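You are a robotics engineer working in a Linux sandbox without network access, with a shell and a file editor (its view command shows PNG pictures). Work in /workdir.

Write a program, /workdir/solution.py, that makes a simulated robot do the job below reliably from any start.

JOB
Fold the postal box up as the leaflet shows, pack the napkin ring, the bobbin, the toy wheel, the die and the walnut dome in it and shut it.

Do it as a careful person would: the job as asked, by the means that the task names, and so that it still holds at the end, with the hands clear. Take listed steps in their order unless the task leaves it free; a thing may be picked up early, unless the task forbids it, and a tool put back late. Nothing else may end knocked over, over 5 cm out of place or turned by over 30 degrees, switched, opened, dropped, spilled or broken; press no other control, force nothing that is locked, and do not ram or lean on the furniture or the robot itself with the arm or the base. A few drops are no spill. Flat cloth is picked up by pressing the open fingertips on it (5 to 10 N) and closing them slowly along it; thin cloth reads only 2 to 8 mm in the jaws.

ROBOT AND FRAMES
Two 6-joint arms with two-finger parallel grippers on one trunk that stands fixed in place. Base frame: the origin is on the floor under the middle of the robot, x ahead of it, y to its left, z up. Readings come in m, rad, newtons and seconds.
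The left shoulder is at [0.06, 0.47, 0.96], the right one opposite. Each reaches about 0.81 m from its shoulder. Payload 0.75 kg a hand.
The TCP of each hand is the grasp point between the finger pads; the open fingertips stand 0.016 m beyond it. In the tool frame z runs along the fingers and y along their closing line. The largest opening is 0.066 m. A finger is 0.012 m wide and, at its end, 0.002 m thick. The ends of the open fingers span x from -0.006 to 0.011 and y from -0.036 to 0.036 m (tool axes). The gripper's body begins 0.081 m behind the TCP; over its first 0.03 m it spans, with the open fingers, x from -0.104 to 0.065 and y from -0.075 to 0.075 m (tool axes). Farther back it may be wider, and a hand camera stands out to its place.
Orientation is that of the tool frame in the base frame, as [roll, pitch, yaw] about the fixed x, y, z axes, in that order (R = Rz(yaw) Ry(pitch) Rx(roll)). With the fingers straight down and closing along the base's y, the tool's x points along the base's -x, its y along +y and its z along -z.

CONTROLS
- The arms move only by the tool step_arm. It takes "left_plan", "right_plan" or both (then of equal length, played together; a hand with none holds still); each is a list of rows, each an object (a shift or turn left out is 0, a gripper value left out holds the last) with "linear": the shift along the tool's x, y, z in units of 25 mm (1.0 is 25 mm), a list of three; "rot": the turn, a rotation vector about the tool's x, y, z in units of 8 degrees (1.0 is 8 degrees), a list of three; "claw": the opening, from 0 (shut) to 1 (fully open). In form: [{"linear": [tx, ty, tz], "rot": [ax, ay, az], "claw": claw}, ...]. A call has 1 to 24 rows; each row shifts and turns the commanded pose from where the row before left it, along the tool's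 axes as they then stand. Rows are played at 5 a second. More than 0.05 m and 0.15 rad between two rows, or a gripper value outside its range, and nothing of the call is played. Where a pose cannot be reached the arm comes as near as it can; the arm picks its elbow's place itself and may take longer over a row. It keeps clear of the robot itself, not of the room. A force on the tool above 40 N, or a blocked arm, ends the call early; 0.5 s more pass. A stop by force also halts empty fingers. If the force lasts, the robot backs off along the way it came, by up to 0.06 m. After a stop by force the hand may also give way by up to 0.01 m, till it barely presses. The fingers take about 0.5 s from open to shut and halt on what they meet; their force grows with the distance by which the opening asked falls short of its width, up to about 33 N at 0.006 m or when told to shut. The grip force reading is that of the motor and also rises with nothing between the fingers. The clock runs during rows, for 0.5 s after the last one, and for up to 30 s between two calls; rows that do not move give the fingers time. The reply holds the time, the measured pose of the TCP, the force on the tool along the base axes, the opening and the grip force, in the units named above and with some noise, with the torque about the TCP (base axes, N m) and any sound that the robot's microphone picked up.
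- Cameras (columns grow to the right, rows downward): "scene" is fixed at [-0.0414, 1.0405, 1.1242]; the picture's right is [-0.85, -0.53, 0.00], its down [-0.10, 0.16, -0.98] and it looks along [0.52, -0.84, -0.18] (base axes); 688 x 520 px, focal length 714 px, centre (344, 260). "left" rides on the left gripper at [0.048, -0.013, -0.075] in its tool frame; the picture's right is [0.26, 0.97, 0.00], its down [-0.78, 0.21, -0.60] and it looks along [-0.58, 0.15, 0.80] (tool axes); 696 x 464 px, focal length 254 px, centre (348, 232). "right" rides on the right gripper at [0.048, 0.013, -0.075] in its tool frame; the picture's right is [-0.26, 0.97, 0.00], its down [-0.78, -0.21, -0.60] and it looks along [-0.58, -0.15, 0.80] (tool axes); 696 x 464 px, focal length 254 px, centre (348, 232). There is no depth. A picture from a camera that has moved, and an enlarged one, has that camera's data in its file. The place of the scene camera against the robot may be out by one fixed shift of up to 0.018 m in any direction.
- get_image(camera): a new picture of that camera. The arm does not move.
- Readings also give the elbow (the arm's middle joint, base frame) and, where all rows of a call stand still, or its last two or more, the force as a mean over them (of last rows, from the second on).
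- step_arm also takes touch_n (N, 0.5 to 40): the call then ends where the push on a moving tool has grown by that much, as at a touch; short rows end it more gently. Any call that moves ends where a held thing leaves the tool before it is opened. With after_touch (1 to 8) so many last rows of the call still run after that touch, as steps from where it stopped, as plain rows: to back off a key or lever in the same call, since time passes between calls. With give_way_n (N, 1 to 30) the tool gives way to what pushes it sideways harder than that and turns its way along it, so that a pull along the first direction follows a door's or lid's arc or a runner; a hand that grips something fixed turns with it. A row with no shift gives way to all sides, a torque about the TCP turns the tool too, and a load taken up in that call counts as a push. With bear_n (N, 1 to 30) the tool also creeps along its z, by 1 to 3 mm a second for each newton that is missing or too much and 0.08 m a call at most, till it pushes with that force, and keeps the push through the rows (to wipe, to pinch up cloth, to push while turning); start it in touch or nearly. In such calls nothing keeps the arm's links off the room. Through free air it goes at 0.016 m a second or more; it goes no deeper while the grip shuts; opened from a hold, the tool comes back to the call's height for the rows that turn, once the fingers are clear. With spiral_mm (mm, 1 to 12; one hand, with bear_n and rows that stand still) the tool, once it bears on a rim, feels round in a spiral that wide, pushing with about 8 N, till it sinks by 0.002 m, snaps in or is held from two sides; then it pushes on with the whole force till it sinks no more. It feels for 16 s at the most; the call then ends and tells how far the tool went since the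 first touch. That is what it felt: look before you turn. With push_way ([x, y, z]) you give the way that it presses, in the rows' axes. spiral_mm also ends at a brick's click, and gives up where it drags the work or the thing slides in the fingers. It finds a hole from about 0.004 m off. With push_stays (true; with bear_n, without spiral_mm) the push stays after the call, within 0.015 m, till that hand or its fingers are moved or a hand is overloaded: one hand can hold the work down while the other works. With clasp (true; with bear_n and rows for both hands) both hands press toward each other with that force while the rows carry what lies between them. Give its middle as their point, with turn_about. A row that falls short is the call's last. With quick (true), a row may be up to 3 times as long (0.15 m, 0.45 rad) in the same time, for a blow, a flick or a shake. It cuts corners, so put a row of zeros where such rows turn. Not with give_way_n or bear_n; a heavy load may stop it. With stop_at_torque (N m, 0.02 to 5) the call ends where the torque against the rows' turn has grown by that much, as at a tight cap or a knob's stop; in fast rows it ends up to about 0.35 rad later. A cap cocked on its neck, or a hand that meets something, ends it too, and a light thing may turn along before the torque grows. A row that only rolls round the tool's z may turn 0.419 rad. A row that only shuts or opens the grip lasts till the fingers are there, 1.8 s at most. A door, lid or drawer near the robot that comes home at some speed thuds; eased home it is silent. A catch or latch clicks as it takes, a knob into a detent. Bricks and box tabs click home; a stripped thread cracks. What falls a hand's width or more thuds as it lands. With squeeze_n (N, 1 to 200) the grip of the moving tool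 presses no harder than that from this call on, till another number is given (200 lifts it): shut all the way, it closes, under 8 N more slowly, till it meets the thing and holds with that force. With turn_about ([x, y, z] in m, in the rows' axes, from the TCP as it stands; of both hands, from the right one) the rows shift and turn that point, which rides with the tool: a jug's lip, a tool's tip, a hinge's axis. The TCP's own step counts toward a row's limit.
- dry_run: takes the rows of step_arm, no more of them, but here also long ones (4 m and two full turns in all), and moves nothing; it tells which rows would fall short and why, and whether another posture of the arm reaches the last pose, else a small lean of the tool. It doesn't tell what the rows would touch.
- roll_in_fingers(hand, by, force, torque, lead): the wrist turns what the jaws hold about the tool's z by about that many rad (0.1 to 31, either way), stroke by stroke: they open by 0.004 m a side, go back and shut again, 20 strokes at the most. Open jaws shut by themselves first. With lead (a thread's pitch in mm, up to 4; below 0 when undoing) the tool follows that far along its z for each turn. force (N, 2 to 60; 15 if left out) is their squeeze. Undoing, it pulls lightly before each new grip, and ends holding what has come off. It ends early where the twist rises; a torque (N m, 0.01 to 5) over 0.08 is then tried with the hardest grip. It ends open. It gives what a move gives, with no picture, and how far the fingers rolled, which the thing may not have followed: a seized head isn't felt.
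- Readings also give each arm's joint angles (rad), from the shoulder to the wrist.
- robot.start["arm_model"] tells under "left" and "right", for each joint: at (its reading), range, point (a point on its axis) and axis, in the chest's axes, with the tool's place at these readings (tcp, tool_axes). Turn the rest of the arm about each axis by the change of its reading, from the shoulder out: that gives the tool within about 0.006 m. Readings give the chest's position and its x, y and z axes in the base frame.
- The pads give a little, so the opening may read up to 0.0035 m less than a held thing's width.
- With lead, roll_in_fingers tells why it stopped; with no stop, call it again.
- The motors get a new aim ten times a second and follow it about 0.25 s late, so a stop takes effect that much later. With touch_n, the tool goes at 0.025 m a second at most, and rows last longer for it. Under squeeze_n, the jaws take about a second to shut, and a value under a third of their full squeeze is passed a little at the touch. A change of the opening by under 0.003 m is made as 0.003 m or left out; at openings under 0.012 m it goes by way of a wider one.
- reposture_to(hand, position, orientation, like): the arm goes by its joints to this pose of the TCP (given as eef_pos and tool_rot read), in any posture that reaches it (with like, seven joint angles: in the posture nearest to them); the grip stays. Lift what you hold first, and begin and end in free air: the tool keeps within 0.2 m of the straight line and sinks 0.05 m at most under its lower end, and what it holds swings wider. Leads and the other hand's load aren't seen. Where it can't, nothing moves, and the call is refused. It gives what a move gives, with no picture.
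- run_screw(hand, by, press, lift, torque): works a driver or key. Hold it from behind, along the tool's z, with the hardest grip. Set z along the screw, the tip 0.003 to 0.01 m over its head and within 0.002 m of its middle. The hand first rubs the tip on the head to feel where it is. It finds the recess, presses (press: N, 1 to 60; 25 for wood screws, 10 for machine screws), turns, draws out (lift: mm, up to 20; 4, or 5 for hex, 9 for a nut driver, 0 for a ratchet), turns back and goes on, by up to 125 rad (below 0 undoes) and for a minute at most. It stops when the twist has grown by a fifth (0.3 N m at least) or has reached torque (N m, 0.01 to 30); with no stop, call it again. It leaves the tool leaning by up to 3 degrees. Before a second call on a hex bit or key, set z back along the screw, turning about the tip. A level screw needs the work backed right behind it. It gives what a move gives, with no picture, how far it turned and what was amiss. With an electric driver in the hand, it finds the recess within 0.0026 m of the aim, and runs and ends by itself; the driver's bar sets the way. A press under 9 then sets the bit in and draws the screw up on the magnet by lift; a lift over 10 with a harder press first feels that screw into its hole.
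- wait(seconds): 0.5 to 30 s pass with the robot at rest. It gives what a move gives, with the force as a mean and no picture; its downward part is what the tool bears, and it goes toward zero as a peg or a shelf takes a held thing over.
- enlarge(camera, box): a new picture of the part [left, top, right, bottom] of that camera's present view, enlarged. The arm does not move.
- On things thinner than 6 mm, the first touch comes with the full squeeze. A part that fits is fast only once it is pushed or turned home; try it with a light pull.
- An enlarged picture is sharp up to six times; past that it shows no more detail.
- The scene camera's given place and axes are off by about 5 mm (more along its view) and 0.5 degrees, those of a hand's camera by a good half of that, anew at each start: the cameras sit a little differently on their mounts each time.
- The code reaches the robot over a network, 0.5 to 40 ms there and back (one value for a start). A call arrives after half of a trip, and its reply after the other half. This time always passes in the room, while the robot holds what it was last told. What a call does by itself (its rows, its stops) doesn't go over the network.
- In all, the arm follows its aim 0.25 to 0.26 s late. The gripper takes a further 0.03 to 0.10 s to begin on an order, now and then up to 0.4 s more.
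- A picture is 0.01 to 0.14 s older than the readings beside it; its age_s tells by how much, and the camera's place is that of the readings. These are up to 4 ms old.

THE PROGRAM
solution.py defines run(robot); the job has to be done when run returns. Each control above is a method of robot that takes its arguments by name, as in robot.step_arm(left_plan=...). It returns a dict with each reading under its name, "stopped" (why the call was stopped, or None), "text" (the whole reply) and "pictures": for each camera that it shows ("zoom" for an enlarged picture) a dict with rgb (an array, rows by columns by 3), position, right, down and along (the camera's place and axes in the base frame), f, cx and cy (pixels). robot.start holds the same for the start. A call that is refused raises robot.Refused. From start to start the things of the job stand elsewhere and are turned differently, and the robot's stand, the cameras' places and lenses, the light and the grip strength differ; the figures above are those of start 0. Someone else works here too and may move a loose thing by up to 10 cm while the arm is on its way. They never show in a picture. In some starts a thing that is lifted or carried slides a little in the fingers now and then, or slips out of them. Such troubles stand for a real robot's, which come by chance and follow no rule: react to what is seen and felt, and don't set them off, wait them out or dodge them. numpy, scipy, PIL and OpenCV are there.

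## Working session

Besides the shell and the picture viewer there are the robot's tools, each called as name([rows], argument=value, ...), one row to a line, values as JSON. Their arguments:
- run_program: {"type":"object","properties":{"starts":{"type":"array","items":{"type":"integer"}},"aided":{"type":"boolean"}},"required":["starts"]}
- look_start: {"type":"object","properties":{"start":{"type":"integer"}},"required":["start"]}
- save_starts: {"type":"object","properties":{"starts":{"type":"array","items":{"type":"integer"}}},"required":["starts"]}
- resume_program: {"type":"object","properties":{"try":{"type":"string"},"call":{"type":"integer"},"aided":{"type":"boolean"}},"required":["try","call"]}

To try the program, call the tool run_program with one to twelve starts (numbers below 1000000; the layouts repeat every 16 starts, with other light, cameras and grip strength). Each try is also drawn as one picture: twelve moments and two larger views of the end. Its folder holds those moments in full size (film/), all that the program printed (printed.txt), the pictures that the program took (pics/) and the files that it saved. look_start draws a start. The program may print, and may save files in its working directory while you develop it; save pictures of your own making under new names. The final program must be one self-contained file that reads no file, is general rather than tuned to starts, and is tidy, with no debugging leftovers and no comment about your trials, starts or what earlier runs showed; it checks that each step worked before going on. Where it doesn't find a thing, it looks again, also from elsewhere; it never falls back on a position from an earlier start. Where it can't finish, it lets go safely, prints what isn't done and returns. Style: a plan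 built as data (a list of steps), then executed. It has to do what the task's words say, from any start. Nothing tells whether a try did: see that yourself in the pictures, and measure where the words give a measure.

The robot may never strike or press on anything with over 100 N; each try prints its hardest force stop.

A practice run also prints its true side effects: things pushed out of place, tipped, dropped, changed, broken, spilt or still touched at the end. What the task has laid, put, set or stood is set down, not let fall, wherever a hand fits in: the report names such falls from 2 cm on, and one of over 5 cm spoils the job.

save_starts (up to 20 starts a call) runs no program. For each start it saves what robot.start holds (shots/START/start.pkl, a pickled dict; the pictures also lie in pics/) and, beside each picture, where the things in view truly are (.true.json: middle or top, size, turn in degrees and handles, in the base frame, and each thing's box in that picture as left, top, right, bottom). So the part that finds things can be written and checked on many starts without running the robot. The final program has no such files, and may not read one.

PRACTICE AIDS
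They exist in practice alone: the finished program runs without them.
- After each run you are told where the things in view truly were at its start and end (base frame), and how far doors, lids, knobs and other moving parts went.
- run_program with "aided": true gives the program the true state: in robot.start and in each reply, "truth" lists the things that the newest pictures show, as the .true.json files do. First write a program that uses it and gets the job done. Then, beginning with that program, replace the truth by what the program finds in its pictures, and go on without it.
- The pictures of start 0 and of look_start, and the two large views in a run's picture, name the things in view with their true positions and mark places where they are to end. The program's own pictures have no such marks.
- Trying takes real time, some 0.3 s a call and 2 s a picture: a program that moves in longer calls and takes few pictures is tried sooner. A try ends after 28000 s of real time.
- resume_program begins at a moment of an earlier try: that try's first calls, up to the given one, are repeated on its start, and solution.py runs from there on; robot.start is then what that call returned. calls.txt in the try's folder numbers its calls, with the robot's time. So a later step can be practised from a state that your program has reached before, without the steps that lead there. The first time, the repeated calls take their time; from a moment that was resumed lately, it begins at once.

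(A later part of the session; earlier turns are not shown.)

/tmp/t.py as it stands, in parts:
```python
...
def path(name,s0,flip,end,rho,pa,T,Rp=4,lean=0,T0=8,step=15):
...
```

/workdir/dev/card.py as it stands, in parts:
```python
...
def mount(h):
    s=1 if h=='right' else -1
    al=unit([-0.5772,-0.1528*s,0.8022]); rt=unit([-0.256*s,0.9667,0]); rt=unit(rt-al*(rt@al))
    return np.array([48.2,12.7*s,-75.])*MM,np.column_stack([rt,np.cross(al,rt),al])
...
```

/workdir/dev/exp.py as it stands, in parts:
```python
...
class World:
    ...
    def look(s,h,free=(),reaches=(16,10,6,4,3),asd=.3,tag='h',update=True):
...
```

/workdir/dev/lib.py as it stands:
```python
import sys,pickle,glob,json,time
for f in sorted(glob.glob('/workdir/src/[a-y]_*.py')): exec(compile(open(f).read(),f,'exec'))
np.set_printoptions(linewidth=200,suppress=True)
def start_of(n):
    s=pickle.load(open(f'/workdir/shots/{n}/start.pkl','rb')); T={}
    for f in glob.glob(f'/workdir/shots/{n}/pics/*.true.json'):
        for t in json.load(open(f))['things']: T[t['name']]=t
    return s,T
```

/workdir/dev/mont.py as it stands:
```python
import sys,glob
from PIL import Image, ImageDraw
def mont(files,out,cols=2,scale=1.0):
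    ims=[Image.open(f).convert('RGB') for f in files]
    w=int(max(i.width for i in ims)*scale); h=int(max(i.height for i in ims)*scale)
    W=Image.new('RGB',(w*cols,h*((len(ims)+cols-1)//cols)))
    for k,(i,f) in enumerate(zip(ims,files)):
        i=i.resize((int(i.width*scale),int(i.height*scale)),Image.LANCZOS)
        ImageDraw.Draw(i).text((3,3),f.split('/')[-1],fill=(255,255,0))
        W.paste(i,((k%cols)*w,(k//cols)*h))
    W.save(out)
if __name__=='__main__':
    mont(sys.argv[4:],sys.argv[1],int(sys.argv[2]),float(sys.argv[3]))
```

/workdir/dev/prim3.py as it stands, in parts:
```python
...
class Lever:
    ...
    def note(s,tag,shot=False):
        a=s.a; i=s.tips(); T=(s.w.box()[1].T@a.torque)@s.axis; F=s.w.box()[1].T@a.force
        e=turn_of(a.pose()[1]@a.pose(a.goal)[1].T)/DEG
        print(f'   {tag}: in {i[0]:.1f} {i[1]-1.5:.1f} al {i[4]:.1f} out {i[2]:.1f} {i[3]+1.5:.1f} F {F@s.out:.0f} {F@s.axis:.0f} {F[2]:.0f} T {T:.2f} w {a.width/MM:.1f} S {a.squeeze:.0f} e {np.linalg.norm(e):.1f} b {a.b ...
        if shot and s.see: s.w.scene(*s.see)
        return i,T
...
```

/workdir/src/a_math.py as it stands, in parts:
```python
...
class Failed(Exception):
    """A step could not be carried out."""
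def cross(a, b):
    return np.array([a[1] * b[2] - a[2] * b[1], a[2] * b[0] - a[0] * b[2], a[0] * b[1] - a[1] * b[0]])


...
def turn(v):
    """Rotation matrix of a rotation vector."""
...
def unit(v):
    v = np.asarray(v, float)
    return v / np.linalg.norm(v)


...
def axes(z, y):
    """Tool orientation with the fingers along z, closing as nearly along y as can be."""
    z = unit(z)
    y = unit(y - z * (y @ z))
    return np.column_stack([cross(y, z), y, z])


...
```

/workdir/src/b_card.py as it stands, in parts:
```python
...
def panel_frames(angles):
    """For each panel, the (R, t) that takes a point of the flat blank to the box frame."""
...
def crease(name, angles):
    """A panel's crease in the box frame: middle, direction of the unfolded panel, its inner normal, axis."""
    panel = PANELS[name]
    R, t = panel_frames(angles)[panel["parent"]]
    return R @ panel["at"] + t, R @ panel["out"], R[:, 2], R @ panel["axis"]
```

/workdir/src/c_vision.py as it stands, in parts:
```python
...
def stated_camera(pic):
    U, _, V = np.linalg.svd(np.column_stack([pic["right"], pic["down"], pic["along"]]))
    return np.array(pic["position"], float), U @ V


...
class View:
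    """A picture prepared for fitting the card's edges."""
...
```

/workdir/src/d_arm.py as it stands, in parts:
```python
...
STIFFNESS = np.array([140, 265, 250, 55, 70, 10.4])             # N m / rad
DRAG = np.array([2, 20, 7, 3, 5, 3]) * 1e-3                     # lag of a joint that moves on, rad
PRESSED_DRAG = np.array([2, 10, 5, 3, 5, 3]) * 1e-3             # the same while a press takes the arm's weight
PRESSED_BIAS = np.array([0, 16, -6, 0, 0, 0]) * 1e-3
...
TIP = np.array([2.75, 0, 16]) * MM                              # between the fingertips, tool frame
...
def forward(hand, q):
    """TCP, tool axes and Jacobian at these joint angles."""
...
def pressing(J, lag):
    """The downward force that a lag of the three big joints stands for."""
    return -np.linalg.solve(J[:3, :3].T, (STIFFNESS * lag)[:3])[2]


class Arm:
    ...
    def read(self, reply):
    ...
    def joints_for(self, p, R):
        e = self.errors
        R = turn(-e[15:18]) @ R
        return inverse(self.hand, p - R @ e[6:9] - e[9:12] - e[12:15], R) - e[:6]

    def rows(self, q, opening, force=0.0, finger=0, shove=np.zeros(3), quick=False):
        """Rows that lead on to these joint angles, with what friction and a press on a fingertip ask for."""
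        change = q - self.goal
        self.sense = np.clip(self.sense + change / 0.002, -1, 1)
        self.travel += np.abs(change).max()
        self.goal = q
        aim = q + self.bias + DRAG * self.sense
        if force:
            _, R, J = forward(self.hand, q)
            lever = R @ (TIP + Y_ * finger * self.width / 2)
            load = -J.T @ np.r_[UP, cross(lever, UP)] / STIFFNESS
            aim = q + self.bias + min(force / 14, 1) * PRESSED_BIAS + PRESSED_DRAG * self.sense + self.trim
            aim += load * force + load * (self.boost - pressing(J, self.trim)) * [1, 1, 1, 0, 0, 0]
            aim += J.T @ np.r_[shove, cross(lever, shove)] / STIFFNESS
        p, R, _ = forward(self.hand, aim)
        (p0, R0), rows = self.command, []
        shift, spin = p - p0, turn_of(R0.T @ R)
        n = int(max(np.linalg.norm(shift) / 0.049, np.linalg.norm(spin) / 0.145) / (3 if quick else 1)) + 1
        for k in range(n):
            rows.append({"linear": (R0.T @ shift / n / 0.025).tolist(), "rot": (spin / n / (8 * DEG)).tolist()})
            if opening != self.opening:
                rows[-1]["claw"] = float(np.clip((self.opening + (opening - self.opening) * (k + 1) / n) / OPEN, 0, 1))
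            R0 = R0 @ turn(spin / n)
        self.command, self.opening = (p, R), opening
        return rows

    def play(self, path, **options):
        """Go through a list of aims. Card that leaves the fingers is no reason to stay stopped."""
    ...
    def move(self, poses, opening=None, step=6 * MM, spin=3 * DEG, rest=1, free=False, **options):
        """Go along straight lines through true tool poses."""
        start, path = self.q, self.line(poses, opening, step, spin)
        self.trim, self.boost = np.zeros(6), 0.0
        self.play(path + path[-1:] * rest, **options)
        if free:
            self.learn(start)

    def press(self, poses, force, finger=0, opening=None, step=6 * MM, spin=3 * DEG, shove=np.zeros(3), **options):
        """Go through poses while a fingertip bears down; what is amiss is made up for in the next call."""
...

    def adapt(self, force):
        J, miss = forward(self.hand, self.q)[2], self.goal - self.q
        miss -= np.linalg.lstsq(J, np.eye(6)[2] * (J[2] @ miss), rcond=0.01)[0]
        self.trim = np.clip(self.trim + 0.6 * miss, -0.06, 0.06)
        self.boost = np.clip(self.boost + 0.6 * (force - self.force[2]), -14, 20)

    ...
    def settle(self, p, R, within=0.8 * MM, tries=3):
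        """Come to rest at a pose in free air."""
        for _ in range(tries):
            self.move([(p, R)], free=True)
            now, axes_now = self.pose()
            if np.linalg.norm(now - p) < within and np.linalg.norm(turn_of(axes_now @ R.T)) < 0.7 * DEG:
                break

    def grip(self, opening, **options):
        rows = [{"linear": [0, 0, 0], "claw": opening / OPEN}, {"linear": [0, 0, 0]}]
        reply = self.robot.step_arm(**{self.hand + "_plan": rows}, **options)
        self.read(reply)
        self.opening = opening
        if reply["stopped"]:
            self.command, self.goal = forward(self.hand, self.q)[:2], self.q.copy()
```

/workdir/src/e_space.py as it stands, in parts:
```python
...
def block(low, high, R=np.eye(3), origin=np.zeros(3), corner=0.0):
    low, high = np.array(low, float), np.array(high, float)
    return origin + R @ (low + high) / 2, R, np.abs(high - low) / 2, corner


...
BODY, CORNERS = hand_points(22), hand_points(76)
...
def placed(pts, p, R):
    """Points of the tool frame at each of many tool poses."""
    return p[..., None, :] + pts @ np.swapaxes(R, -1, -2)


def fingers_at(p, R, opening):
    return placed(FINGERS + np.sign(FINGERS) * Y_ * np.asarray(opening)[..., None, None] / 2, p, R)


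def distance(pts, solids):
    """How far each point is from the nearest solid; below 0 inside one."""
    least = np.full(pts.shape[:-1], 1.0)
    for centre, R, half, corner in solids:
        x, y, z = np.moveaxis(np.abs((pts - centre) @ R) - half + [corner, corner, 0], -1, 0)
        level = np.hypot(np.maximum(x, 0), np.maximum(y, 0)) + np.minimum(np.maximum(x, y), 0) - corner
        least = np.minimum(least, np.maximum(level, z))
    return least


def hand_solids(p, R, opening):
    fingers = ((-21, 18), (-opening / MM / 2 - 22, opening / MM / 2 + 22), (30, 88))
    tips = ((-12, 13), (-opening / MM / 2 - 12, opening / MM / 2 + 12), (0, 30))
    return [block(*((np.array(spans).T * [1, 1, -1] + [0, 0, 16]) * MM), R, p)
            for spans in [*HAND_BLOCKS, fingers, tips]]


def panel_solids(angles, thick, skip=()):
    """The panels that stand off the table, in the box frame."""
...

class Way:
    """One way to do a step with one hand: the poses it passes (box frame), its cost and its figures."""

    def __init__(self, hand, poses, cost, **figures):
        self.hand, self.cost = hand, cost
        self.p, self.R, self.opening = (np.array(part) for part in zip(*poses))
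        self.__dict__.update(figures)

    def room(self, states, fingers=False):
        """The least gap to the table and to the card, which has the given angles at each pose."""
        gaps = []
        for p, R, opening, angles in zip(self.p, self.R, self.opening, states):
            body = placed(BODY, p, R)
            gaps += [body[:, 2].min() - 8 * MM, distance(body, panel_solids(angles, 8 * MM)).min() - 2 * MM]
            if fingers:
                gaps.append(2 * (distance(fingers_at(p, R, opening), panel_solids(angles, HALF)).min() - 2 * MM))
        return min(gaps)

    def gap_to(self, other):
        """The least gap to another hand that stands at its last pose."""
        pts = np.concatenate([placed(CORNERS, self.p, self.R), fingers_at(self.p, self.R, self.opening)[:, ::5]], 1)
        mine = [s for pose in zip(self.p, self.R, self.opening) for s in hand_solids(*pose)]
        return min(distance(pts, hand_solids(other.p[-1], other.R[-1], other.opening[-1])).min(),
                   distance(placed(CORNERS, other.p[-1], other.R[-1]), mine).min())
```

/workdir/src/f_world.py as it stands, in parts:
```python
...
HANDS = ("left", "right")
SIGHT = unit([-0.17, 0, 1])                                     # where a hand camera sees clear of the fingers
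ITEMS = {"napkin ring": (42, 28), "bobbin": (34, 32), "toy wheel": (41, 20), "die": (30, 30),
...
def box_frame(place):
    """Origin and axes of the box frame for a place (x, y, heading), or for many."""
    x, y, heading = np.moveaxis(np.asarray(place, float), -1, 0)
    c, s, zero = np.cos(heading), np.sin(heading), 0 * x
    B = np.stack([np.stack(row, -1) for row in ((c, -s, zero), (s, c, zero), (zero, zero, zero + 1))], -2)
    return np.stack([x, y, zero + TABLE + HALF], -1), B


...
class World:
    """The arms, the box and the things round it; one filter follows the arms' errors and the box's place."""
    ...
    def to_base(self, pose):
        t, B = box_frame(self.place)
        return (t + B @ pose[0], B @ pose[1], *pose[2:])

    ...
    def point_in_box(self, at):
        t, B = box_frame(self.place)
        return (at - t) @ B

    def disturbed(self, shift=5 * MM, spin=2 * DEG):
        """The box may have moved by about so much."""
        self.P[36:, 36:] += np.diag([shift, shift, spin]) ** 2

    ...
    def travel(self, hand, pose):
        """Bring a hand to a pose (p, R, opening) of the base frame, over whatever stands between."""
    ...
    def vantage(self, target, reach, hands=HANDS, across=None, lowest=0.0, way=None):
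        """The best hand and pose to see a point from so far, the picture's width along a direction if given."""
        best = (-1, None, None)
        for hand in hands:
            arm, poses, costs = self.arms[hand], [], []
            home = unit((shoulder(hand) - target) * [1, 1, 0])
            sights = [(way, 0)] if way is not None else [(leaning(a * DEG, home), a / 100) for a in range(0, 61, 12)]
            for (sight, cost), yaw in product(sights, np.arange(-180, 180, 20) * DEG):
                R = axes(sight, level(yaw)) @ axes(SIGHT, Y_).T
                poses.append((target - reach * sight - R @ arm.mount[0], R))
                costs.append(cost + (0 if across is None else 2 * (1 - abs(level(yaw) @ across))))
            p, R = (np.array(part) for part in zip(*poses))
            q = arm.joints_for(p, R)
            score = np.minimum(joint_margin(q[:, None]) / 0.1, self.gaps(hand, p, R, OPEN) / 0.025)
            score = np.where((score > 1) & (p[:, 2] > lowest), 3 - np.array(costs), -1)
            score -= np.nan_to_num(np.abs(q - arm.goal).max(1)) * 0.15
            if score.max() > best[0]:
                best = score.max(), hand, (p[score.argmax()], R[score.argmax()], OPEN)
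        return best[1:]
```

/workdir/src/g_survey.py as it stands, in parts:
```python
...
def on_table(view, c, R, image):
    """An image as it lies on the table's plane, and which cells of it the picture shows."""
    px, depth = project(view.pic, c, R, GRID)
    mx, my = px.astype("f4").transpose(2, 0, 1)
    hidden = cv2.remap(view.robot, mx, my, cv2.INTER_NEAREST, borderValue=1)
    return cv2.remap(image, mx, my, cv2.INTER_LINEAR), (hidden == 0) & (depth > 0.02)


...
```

```bash
cd /workdir; for s in 1 5 13; do grep -v "   T " runs/063_start$s/out.txt | cut -c1-250; done; tail -3 runs/063_start5/calls.txt | cut -c1-400; python3 dev/mont.py /tmp/m.png 3 0.7 $(ls runs/063_start5/film/* | tail -4 | head -1) $(ls runs/063_start13/film/* | tail -3); ls runs/063_start5/film
```

```text
left 0.9791666666666666
right 1.0
0.48388323 [ 0.272      -0.216       0.41887902]
right -0.05 0 279 0.73 [ 0.4 -0.2  1.3]
[ 0.272 -0.214] 24.7
right -0.1 -0.2 74 0.97 [-3.8  1.4 -0.1]
[ 0.271 -0.214] 25.5
FAILED the right arm was stopped in row 10 (right hand): the force on the tool passed its limit at 40 N (the readings are from after the stop); the commanded pose is now the measured one
left 0.9583333333333334
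right 0.9791666666666666
0.5174267 [ 0.304     -0.28       0.6981317]
right -0.05 0 255 0.96 [-5.   0.8 -1.3]
[ 0.309 -0.277] 40.7
FAILED the right arm was stopped in row 10 (right hand): the force on the tool passed its limit at 40 N (the readings are from after the stop); the commanded pose is now the measured one
left 0.875
right 0.9791666666666666
0.36491138 [ 0.26       -0.26        0.62831853]
right -0.05 0 251 0.97 [-12.   -1.7   2.4]
[ 0.27  -0.251] 35.4
right -0.1 -0.2 122 0.97 [ 0.9 -7.  -4.2]
[ 0.281 -0.243] 32.7
FAILED the right arm was stopped in row 3 (right hand): the force on the tool passed its limit at 58 N (the readings are from after the stop); the commanded pose is now the measured one
4 9.2 s step_arm
5 9.2 s get_image
6 11.9 s step_arm
00_0s.png
01_0s.png
02_7s.png
03_7s.png
04_7s.png
05_7s.png
06_12s.png
07_12s.png
08_12s.png
09_12s.png
10_12s.png
11_12s.png
```

View /workdir/runs/063_start13/film.png

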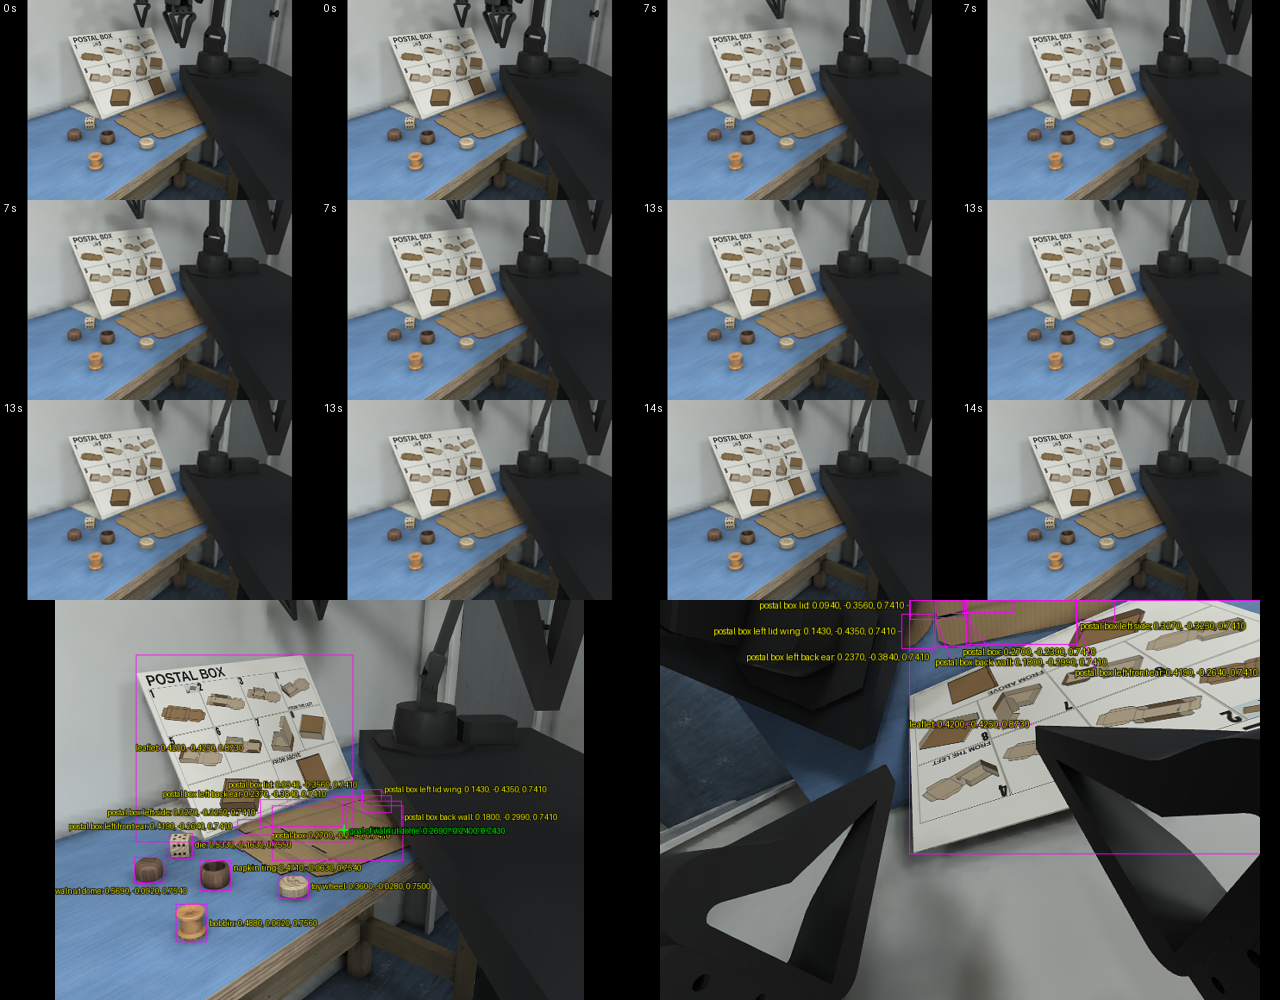

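```bash
cd /workdir; cat > /tmp/t2.py <<'E'
import sys; sys.path.insert(0,'/workdir/dev')
from lib import *
for n in (1,5,8,11,13):
    S=pickle.load(open(f'runs/063_start{n}/shots.pkl','rb')); s=S[-1]; p,R,J=forward('right',s['q']); print(n,s['q'].round(2),p.round(3),R[:,2].round(2),R[:,0].round(2))
    st,T=start_of(n)
    class Rb: start=st
    w=World(Rb); w.x[:]=s['x']; a=w.arms['right']; a.q=a.goal=s['q']; w.fixed.append(block((.18,-1,.7),(1.2,1,1.005))); t,B=box_frame(w.place)
    u,v=((-.05,0),(-.1,-.2),(.3,-.15))[len(S)-1]
    h,pose=w.vantage(t+B@(u,v,0),.44,hands=['right'],across=B[:,0]); pts=placed(BODY,*pose[:2]); print('  to',a.joints_for(*pose[:2]).round(2),pose[0].round(3),'max d',((pts[:,0]-pts[:,1])/2**.5).max().round(3))
E
python3 /tmp/t2.py
```

```text
1 [-0.19 -0.46  1.91  0.14  1.79  1.06] [ 0.26  -0.479  1.096] [-0.07  0.15 -0.99] [-0.34  0.93  0.17]
  to [0.28 0.44 0.89 0.19 1.63 1.51] [ 0.539 -0.293  1.088] max d 0.721
5 [ 0.4  -0.33  1.78  0.16  1.73  1.29] [ 0.278 -0.345  1.101] [-0.1   0.13 -0.99] [-0.64  0.75  0.16]
  to [-0.26 -0.05  1.51  0.1   1.82  0.63] [ 0.369 -0.532  1.099] max d 0.781
8 [ 0.61 -0.18  1.61  0.16  1.76  1.15] [ 0.282 -0.278  1.11 ] [-0.13  0.1  -0.99] [-0.86  0.49  0.16]
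  to [-0.03 -0.02  1.47  0.13  1.8   0.86] [ 0.39  -0.455  1.099] max d 0.742
11 [0.11 0.05 1.36 0.17 1.85 0.94] [ 0.401 -0.4    1.11 ] [-0.14  0.15 -0.98] [-0.69  0.7   0.2 ]
  to [0.47 0.4  1.05 0.24 1.31 1.28] [ 0.523 -0.183  1.065] max d 0.634
13 [-0.18 -0.24  1.72  0.12  1.86  0.7 ] [ 0.307 -0.492  1.099] [-0.17  0.14 -0.97] [-0.63  0.74  0.22]
  to [0.32 0.62 0.57 0.18 1.84 1.26] [ 0.548 -0.267  1.091] max d 0.711
```

```bash
cd /workdir; cat > /tmp/t3.py <<'E'
import sys; sys.path.insert(0,'/workdir/dev')
from lib import *
out=[]
for n in (0,1,11,13):
    S=pickle.load(open(f'runs/063_start{n}/shots.pkl','rb')); st,T=start_of(n); row=[]
    V=[(View(st['pictures'][k]),stated_camera(st['pictures'][k])) for k in ('scene','right','left')]
    for s in (S[1:4] if n else [S[1],S[3],S[4]]): V.append((View(dict(s['pic'],rgb=cv2.imread(f"runs/063_start{n}/p{s['n']:04d}.png")[...,::-1].copy())),s.get('cam2',s['cam'])))
    for v,(c,R) in V:
        im,seen=on_table(v,c,R,v.pic['rgb']); row.append((im*seen[...,None])[::-1,::-1][20:,100:-20])
    while len(row)<6: row.append(row[0]*0)
    out.append(np.hstack(row))
cv2.imwrite('/tmp/m.png',np.vstack(out)[...,::-1])
E
python3 /tmp/t3.py
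```

```text
(no output)
```

View /tmp/m.png

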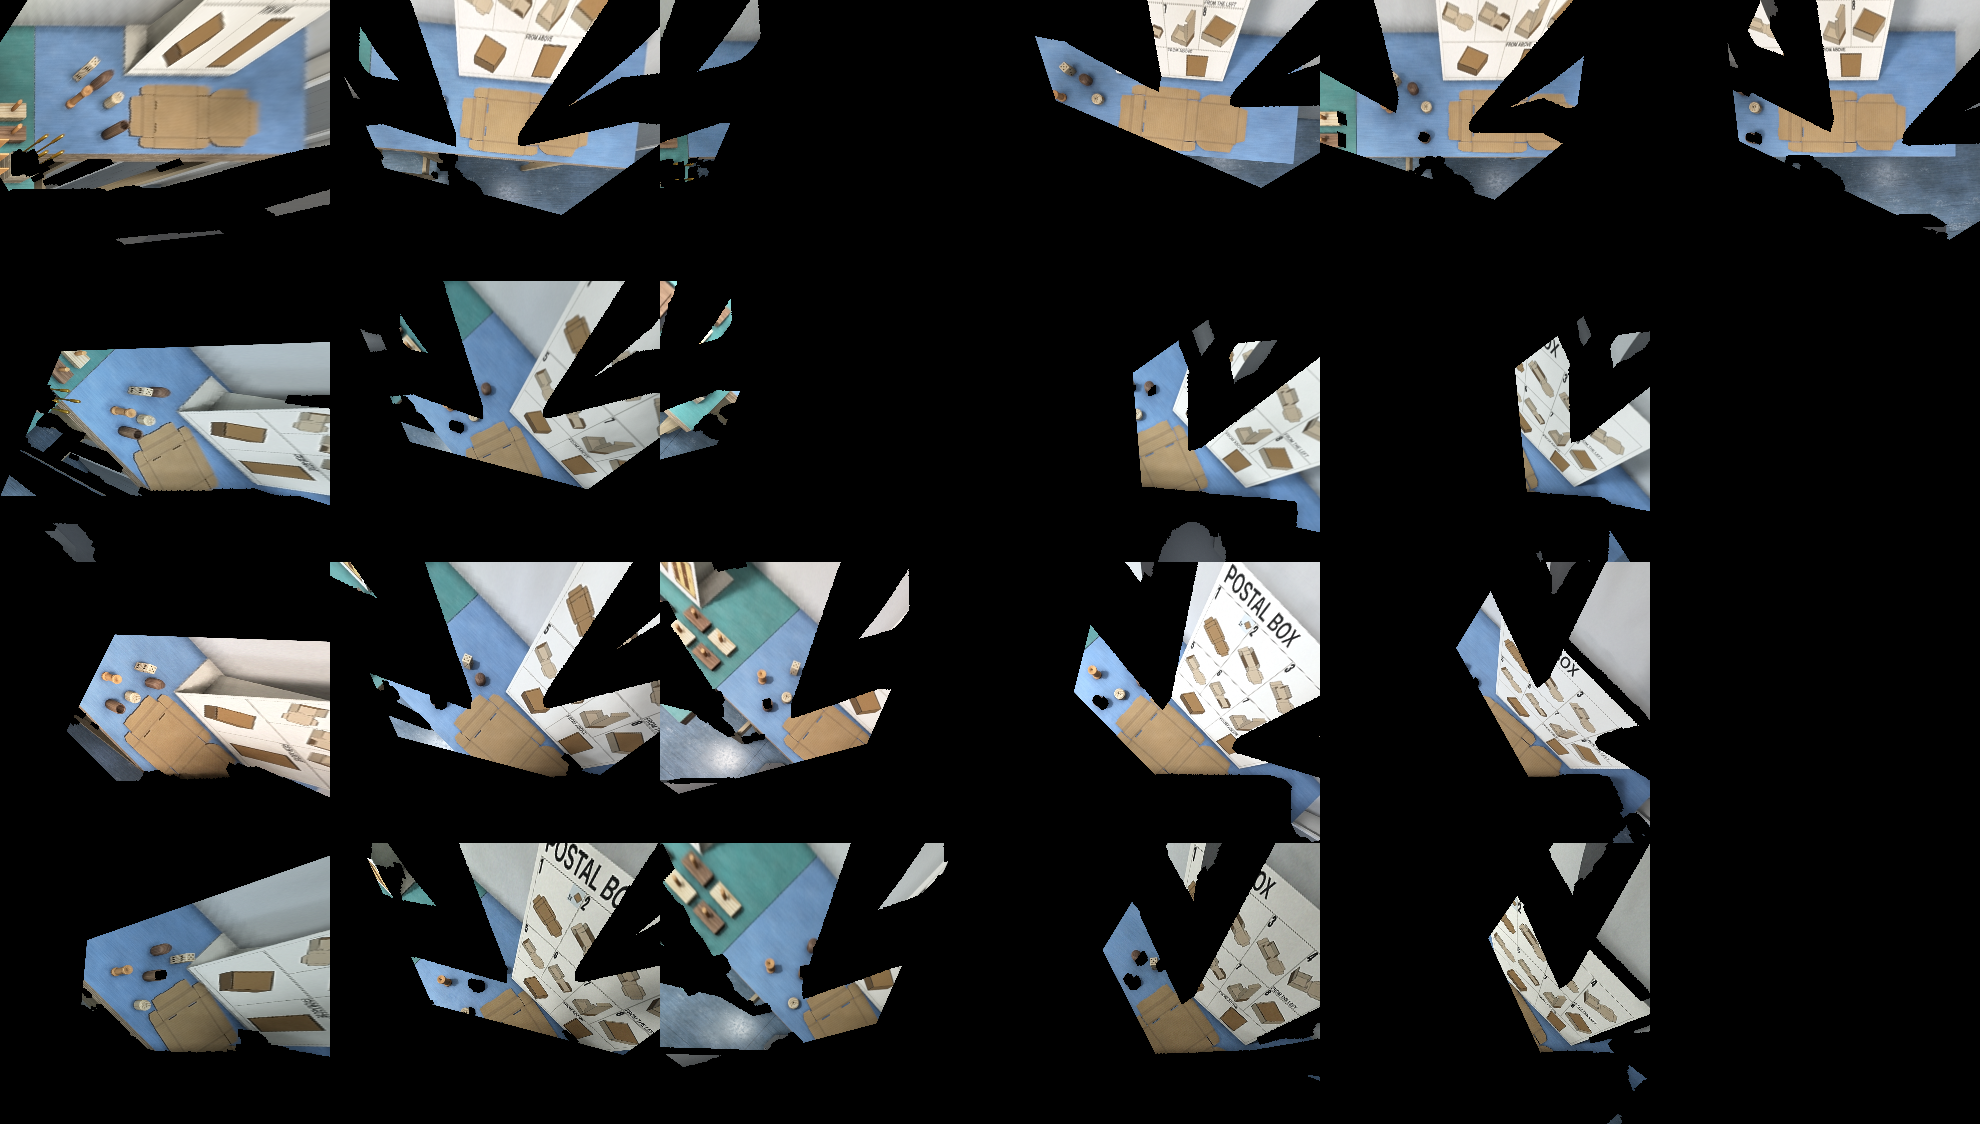

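```bash
cd /workdir; python3 - <<'E'
s=open('src/d_arm.py').read()
a=s.index('        aim = q + self.bias + DRAG * self.sense'); b=s.index('        p, R, _ = forward(self.hand, aim)')
s=s[:a]+'''        _, R, J = forward(self.hand, q)
        lever = R @ (TIP + Y_ * finger * self.width / 2)
        aim = q + self.bias + DRAG * self.sense
        if force:
            load = -J.T @ np.r_[UP, cross(lever, UP)] / STIFFNESS
            aim = q + self.bias + min(force / 14, 1) * PRESSED_BIAS + PRESSED_DRAG * self.sense + self.trim
            aim += load * force + load * (self.boost - pressing(J, self.trim)) * [1, 1, 1, 0, 0, 0]
        aim += J.T @ np.r_[shove, cross(lever, shove)] / STIFFNESS
'''+s[b:]
open('src/d_arm.py','w').write(s)
s=open('src/e_space.py').read()
a=s.index('class Way:')
s=s[:a]+'''class Way:
    """One way to do a step with one hand: the poses it passes (box frame), its cost and its figures."""

    def __init__(self, hand, poses, cost, support=(), holders=(), **figures):
        self.hand, self.cost, self.holders = hand, cost, holders
        self.support = np.array(support, float).reshape(-1, 3)  # points that need the table under them
        self.p, self.R, self.opening = (np.array(part) for part in zip(*poses))
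        self.__dict__.update(figures)

    def room(self, solids, fingers=()):
        """The least gap of the hand's body to the table and to solids, and of its fingers to others."""
        body = placed(BODY, self.p, self.R)
        return min(body[..., 2].min() - 8 * MM, distance(body, solids).min(),
                   distance(fingers_at(self.p, self.R, self.opening), fingers).min())

    def gap_to(self, other, upto=None):
        """The least gap to another hand that stands at its last pose."""
        p, R, opening = self.p[:upto], self.R[:upto], self.opening[:upto]
        pts = np.concatenate([placed(CORNERS, p, R), fingers_at(p, R, opening)[:, ::5]], 1)
        mine = [solid for pose in zip(p, R, opening) for solid in hand_solids(*pose)]
        return min(distance(pts, hand_solids(other.p[-1], other.R[-1], other.opening[-1])).min(),
                   distance(placed(CORNERS, other.p[-1], other.R[-1]), mine).min())
'''
a=s.index('def distance('); b=s.index('def hand_solids')
s=s[:a]+'''def distance(pts, solids):
    """How far each point is from the nearest solid; below 0 inside one."""
    flat = np.ascontiguousarray(pts.reshape(-1, 3).T, "f4")
    least = np.ones(flat.shape[1], "f4")
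    for centre, R, half, corner in solids:
        edge = np.float32(half - [corner, corner, 0])[:, None]
        x, y, z = np.abs(np.float32(R.T) @ flat - np.float32(centre @ R)[:, None]) - edge
        across = np.maximum(x, y)
        if corner:
            across = np.hypot(np.maximum(x, 0), np.maximum(y, 0)) + np.minimum(across, 0) - corner
        least = np.minimum(least, np.maximum(across, z))
    return least.reshape(pts.shape[:-1])


'''+s[b:]
open('src/e_space.py','w').write(s)
s=open('src/f_world.py').read()
s=s.replace("SIGHT = unit([-0.17, 0, 1])  ","SIGHT = unit([-0.13, 0, 1])  ").replace("@ axes(SIGHT, Y_).T","@ axes(SIGHT, arm.mount[1][:, 0]).T")
open('src/f_world.py','w').write(s)
E
cat > src/i_fold.py <<'E'


# ---------------------------------------------------------------- folding a panel with one hand
# One fingertip pins the card beside the crease while the other takes the panel's edge up and over.
# Figures here are in mm and degrees.

LEVERS = {"side": 43, "wing": 35, "flap": 34, "inner wall": 43.5, "front wall": 45}


def sin(degrees):
    return np.sin(degrees * DEG)


def cos(degrees):
    return np.cos(degrees * DEG)


def bend(angles, name):
    """How far a panel is folded. The inner wall's two creases count as one."""
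    return (angles[name] + (name == "inner wall") * angles["wall top"]) / DEG


def bent(angles, name, degrees):
    if name == "inner wall":
        return {**angles, name: degrees * DEG / 2, "wall top": degrees * DEG / 2}
    return {**angles, name: degrees * DEG}


def springs_back(name, peak):
    """The angle that a panel comes to rest at after being folded so far."""
    return 0.585 * (peak - (28 if name == "inner wall" else 14)) + 3


def jaw_gap(length, angle, pin, tilt):
    """The opening at which the outer finger touches the panel, the inner tip being so far from the crease."""
    along, normal = np.array([cos(angle), sin(angle)]), np.array([sin(angle), -cos(angle)])
    pts = np.r_[np.linspace(0, length, 200)[:, None] * along + 1.5 * normal, [length * along - 1.5 * normal]]
    across, up = ((pts - (-pin, 1.5)) @ [[cos(tilt), -sin(tilt)], [sin(tilt), cos(tilt)]]).T
    return np.max((across - np.tan(5.5 * DEG) * up)[up >= 0], initial=0)


def following(length, pin, start, first_tilt, tilt):
    """The panel's angle while its edge keeps its place on the tilting finger."""
    up = length * sin(start - first_tilt) + pin * (sin(tilt) - sin(first_tilt))
    return tilt + np.arcsin(np.clip(up / length, -1, 1)) / DEG


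def prying(length, pin, start, first_tilt, most):
    """The tilts that lift the edge till closing the fingers can take over."""
    tilts = [first_tilt]
    while tilts[-1] < most and (len(tilts) < 3 or following(length, pin, start, first_tilt, tilts[-1]) - tilts[-1] < 38):
        tilts.append(min(most, tilts[-1] + min(1 + 0.25 * (tilts[-1] - first_tilt), 3)))
    return tilts[1:]


def rolling(length, pin, tilt, angle, end, most):
    """Pairs of tilt and panel angle that roll the panel over."""
    def on_arc(a):
        return np.arctan2(0.6 * length * sin(a), pin + 0.6 * length * cos(a)) / DEG

    top = min(most, on_arc(np.arange(90, 180)).max())
    angles = np.linspace(angle, end, int(max((top - tilt) / 3.5, (end - angle) / 7)) + 2)[1:]
    ramp = tilt + (top - tilt) * np.minimum((angles - angle) / max(min(end, top + 65) - angle, 25), 1)
    return np.column_stack([np.where(angles > 125, np.minimum(ramp, on_arc(angles)), ramp), angles])


class Jaws:
    """Poses of a hand that closes across a crease. Places are given outwards and upwards from the crease."""

    def __init__(self, name, angles, along, flip, lean):
        two = name == "inner wall"
        at, self.out, self.up, self.axis = crease("wall top" if two else name, angles)
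        self.at = at + (self.axis * along + self.out * 3.5 * two) * MM
        self.flip, self.lean = flip, lean

    def inner(self, tilt, opening, out, up=None):
        T = turn(self.axis * tilt * DEG)
        R = axes(T @ -self.up, self.flip * (T @ self.out)) @ turn(Y_ * self.lean * DEG)
        up = (1.5 + max(0, 2 * sin(tilt)) if up is None else up) + 4.8 * abs(sin(self.lean))
        return self.at + (self.out * out + self.up * up) * MM - R @ (TIP - Y_ * self.flip * opening * MM / 2), R, opening * MM

    def outer(self, tilt, opening, out, up=-1.5):
        return self.inner(tilt, opening, out - opening * cos(tilt), up - opening * sin(tilt))

    def tip(self, world, arm, finger):
        """Where the inner (-1) or outer (1) fingertip is."""
        at = (world.point_in_box(arm.tip(finger * self.flip)) - self.at) / MM
        return at @ self.out, at @ self.up - 4.8 * abs(sin(self.lean))


class Fold:
    """One stroke, repeated if need be, that leaves a panel resting at no less than an angle."""

    tries = 4

    def __init__(self, name, least, aim=None):
        self.name, self.least, self.aim = name, least, aim or least + 8
        self.length = next(length for kind, length in LEVERS.items() if kind in name)
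        self.what = f"fold the {name} to {least} degrees"
        self.extra = 0.0                                        # what the last stroke fell short by

    def done(self, world):
        return bend(world.angles, self.name) >= self.least

    def result(self, angles):
        return bent(angles, self.name, max(self.aim, bend(angles, self.name)))

    def reach(self, start):
        """Where the outer tip comes down, the opening, the first tilt and the angle that the stroke ends at."""
        out = self.length * cos(start) + 4 + 2 * sin(start) + 5 * (self.name == "front wall" and start < 10)
        opening = min(66, out + self.length + 2)
        end = 180 if opening - out > 0.85 * self.length else 135
        if self.least > 75:
            end = min(end, (self.aim + self.extra - springs_back(self.name, 0)) / 0.585 + 4)
        return out, opening, -np.arcsin(3 / opening) / DEG, end

    def ways(self, angles):
        start = bend(angles, self.name)
        out, opening, first, end = self.reach(start)
        pin, ways = opening - out, []
        others = panel_solids(angles, 8 * MM, [NAMES[k] for k in CARRIED[self.name]])
        near = panel_solids(angles, 3 * MM, [NAMES[k] for k in CARRIED[self.name]] + ["wall top", "inner wall"])
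        tilts = (27,) if self.name == "front wall" else (44, 39, 34) if start < 50 else (35, 30)
        places = (0,) if "wall" in self.name else (0, 25, -25)
        for most, along, flip, lean in product(tilts, places, (1, -1), (0, 10, -10, 20, -20, 30, -30)):
            jaws = Jaws(self.name, angles, along, flip, lean)
            last = 35 if self.name == "front wall" else min(end, most + 90)
            poses = [jaws.outer(first, opening, out, 60), jaws.outer(first, opening, out),
                     jaws.inner(most * 0.6, opening - 10, -pin), jaws.inner(most, jaw_gap(self.length, last, pin, most), -pin)]
            cost = (abs(lean) / 40) ** 2 + abs(along) / 250 + (tilts[0] - most) / 35
            way = Way(None, poses, cost, [jaws.at, jaws.at - jaws.out * pin * MM], jaws=jaws, most=most)
            if way.room(others, near) > 0:
                ways.append(way)
        return ways

    def do(self, world, way):
        arm, jaws, length = world.arms[way.hand], way.jaws, self.length
        out, opening, tilt, end = self.reach(bend(world.angles, self.name))
        world.travel(arm.hand, world.to_base(jaws.outer(tilt, opening, out, 60)))
        world.look(arm.hand, [self.name])
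        start = angle = bend(world.angles, self.name)
        if self.done(world):
            return
        out, opening, tilt, end = self.reach(start)
        self.come_down(world, arm, jaws, tilt, opening, out)
        pin = -jaws.tip(world, arm, -1)[0]
        inner = -pin
        if start - tilt < 38:
            tilt, angle, inner = self.pry(world, arm, jaws, start, tilt, pin, way.most)
        if angle - tilt > 33 and self.name != "front wall":
            tilt, angle = self.roll(world, arm, jaws, tilt, angle, pin, inner, end, way.most)
        opening, inner = min(66, arm.width / MM + 8), jaws.tip(world, arm, -1)[0]
        arm.opening = arm.width + MM
        arm.press([world.to_base(jaws.inner(tilt, opening, inner))], 12, -jaws.flip)
        arm.move([world.to_base(jaws.inner(tilt, opening, inner, 10)), world.to_base(jaws.inner(0, 66, inner, 60))],
                 step=10 * MM, spin=5 * DEG)
        world.angles = bent(world.angles, self.name, max(start, springs_back(self.name, angle)))
        world.disturbed()
        world.inspect(arm.hand, [self.name])
        if start > 50:
            self.extra = np.clip(self.extra + self.aim - bend(world.angles, self.name), 0, 12)

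    @staticmethod
    def come_down(world, arm, jaws, tilt, opening, out):
        def at(up=-1.5):
            return world.to_base(jaws.outer(tilt, opening, out, up))

        arm.move([at(10)], free=True)
        arm.settle(*at(8)[:2], tries=1)
        arm.move([at()], step=3 * MM, rest=0)
        arm.press([at()], 14)
        arm.bear(at(), 28, -0.4 * jaws.flip)
        note(world, arm, "down")

    def pry(self, world, arm, jaws, start, first, pin, most):
        """Pinch the edge lightly and tilt the hand about the inner tip."""
        def gap(t):
            return jaw_gap(self.length, following(self.length, pin, start, first, t), pin, t)

        squeeze, tilt = 13 - 0.15 * (start - first), first
        arm.grip((gap(first) - 10) * MM, squeeze_n=squeeze)
        for _ in range(3):
            if arm.squeeze < 0.6 * squeeze:
                arm.grip(arm.opening)
        inner, inwards = jaws.tip(world, arm, -1)[0], -box_frame(world.place)[1] @ jaws.out
        tilts = prying(self.length, pin, start, first, most)
        for part in np.array_split(tilts, max(1, len(tilts) // 3)):
            off = arm.width / MM - gap(tilt)
            shut = min(arm.opening, (gap(part[-1]) + off - 6) * MM)
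            shut = arm.opening if arm.opening - shut < 0.1 * MM else min(shut, arm.opening - 3.1 * MM)
            arm.play([(arm.joints_for(*world.to_base(jaws.inner(t, gap(t) + off, inner))[:2]), shut, 28, -jaws.flip,
                       inwards * np.interp(t - first, (0, 3, 8, 28), (0, 6, 6, 4))) for t in part],
                     squeeze_n=max(4, squeeze - 0.27 * max(0, part.mean())))
            arm.adapt(28)
            tilt = part[-1]
            note(world, arm, f"pry {tilt:.0f} {gap(tilt) + off:.1f}", 2)
            if arm.width / MM - gap(tilt) - off < -4:
                break
        return tilt, following(self.length, pin, start, first, tilt), inner

    def roll(self, world, arm, jaws, tilt, angle, pin, inner, end, most):
        """Close the fingers to take the panel over, then let it come back slowly."""
        def at(t, a, tight=1.5):
            gap = min(66, jaw_gap(self.length, a, pin, t))
            return *world.to_base(jaws.inner(t, gap - tight / 2, inner))[:2], max(gap - tight, 0) * MM

        angles = np.arange(angle, max(end, angle + 1))
        angle = angles[np.argmin([abs(jaw_gap(self.length, a, pin, tilt) - arm.width / MM) for a in angles])]
        arm.opening, path, passed = arm.width, rolling(self.length, pin, tilt, angle, max(end, angle + 1), most), []
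        for part in np.array_split(path, (len(path) + 3) // 4):
            arm.press([at(*step) for step in part], 24, -jaws.flip, squeeze_n=12, spin=5 * DEG)
            passed += list(part)
            note(world, arm, f"roll {part[-1][0]:.0f} {part[-1][1]:.0f} {arm.opening / MM:.1f}", 2)
            if arm.width - arm.opening > 5 * MM:
                break
        peak, arm.opening = passed[-1][1], arm.width
        loose = max(max(t for t, _ in passed) + 35, springs_back(self.name, peak) + 8)
        back = [step for step in passed[::-1] if step[1] > loose][1::2]
        back.append((back[-1][0] if back else passed[-1][0], min(loose, peak)))
        arm.press([at(*step, 0) for step in back], 15, -jaws.flip, spin=6 * DEG, step=8 * MM)
        return back[-1][0], peak


class Ear:
    """Take an ear by its faces and swing it in about its upright crease, far enough to stay."""

    tries = 3
    GRIP = 36, 25                                               # from the crease and from the base

    def __init__(self, name):
        self.name, self.side = name, name.split()[0] + " side"
        self.what = f"turn the {name} in"

    def done(self, world):
        return bend(world.angles, self.name) > 70

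    def result(self, angles):
        return bent(angles, self.name, 80)

    def pose(self, flip, upright, side, angle, lift=0.0, pitch=0.0, opening=0.0):
        u, v = 1 if "front" in self.name else -1, 1 if "right" in self.name else -1
        E = panel_frames({self.side: upright * DEG, self.name: angle * DEG})[self.name][0]
        R = turn(unit(cross(E @ (u, 0, 0), UP)) * pitch * DEG) @ axes(E @ (0, -v, 0), flip * E[:, 2])
        E, t = panel_frames({self.side: side * DEG, self.name: angle * DEG})[self.name]
        at = E @ (u * (83.2 + self.GRIP[0]), v * (81.5 + self.GRIP[1]), 0) * MM + t
        return at - R @ TIP + UP * lift * MM, R, opening * MM

    def ways(self, angles):
        start, middle = bend(angles, self.name), PANELS[self.name]["at"] * [0.8, 0.65, 0]
        return [Way(None, [self.pose(flip, 90, 88, start, 45, 0, 30)]
                    + [self.pose(flip, 90, 88, a) for a in np.linspace(start, 163, 6)]
                    + [self.pose(flip, 90, 88, 92, 50, 0, 24)], 0, [middle], flip=flip) for flip in (1, -1)]

    def do(self, world, way):
        arm = world.arms[way.hand]

        def at(*figures):
            return world.to_base(self.pose(way.flip, side + 4, *figures))

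        rest, start = bend(world.angles, self.side), bend(world.angles, self.name)
        side = np.clip(rest, 83, 87)
        world.travel(arm.hand, at(rest, start, 45, 0, 30))
        world.look(arm.hand, [self.side, self.name])
        if self.done(world):
            return
        rest, start = bend(world.angles, self.side), bend(world.angles, self.name)
        arm.move([at(rest, start, 22, -4.5, 30)], free=True)
        arm.move([at(rest, start, 0, -4.5, 30)], free=True)
        arm.grip(0, squeeze_n=200)
        note(world, arm, "grip")
        if not 0.8 * MM < arm.width < 4.5 * MM:
            raise Failed("the ear is not in the fingers")
        arm.move([at(side, start + 4, 6, 4.5)], rest=0)
        arm.move([at(side, start + a, 6, 4.5 + 0.075 * a) for a in (12, 20, 28, 36, 44)],
                 spin=8.3 * DEG, step=0.03, rest=0)
        there = [at(side, a, np.interp(a, (44, 100), (6, 3)), np.interp(a, (44, 100), (7.8, 3.6)))
                 for a in np.linspace(start + 44, 163, 16)[1:]]
        arm.move(there, spin=8.3 * DEG, step=12 * MM, rest=0)
        note(world, arm, "over", 2)
        arm.move([at(side, a, 3, 2.7) for a in np.linspace(163, 92, 10)[1:]], spin=8.3 * DEG, step=10 * MM, rest=0)
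        arm.move([at(side, 92, 2, 0, 24)])
        arm.move([at(side, 92, 50, 0, 24)], step=12 * MM)
        world.angles = self.result(world.angles)
        world.disturbed(10 * MM, 4 * DEG)
        world.inspect(arm.hand, [self.side, self.name])
E
python3 - <<'E'
s=open('/workdir/src/d_arm.py').read()
s=s.replace('''    def adapt(self, force):''','''    def bear(self, pose, force, finger=0):
        """Press at one pose till the force is there."""
        for _ in range(3):
            self.press([pose], force, finger)
            if abs(self.force[2] - force) < 3:
                break

    def adapt(self, force):''')
open('/workdir/src/d_arm.py','w').write(s)
E
```

```text
(no output)
```

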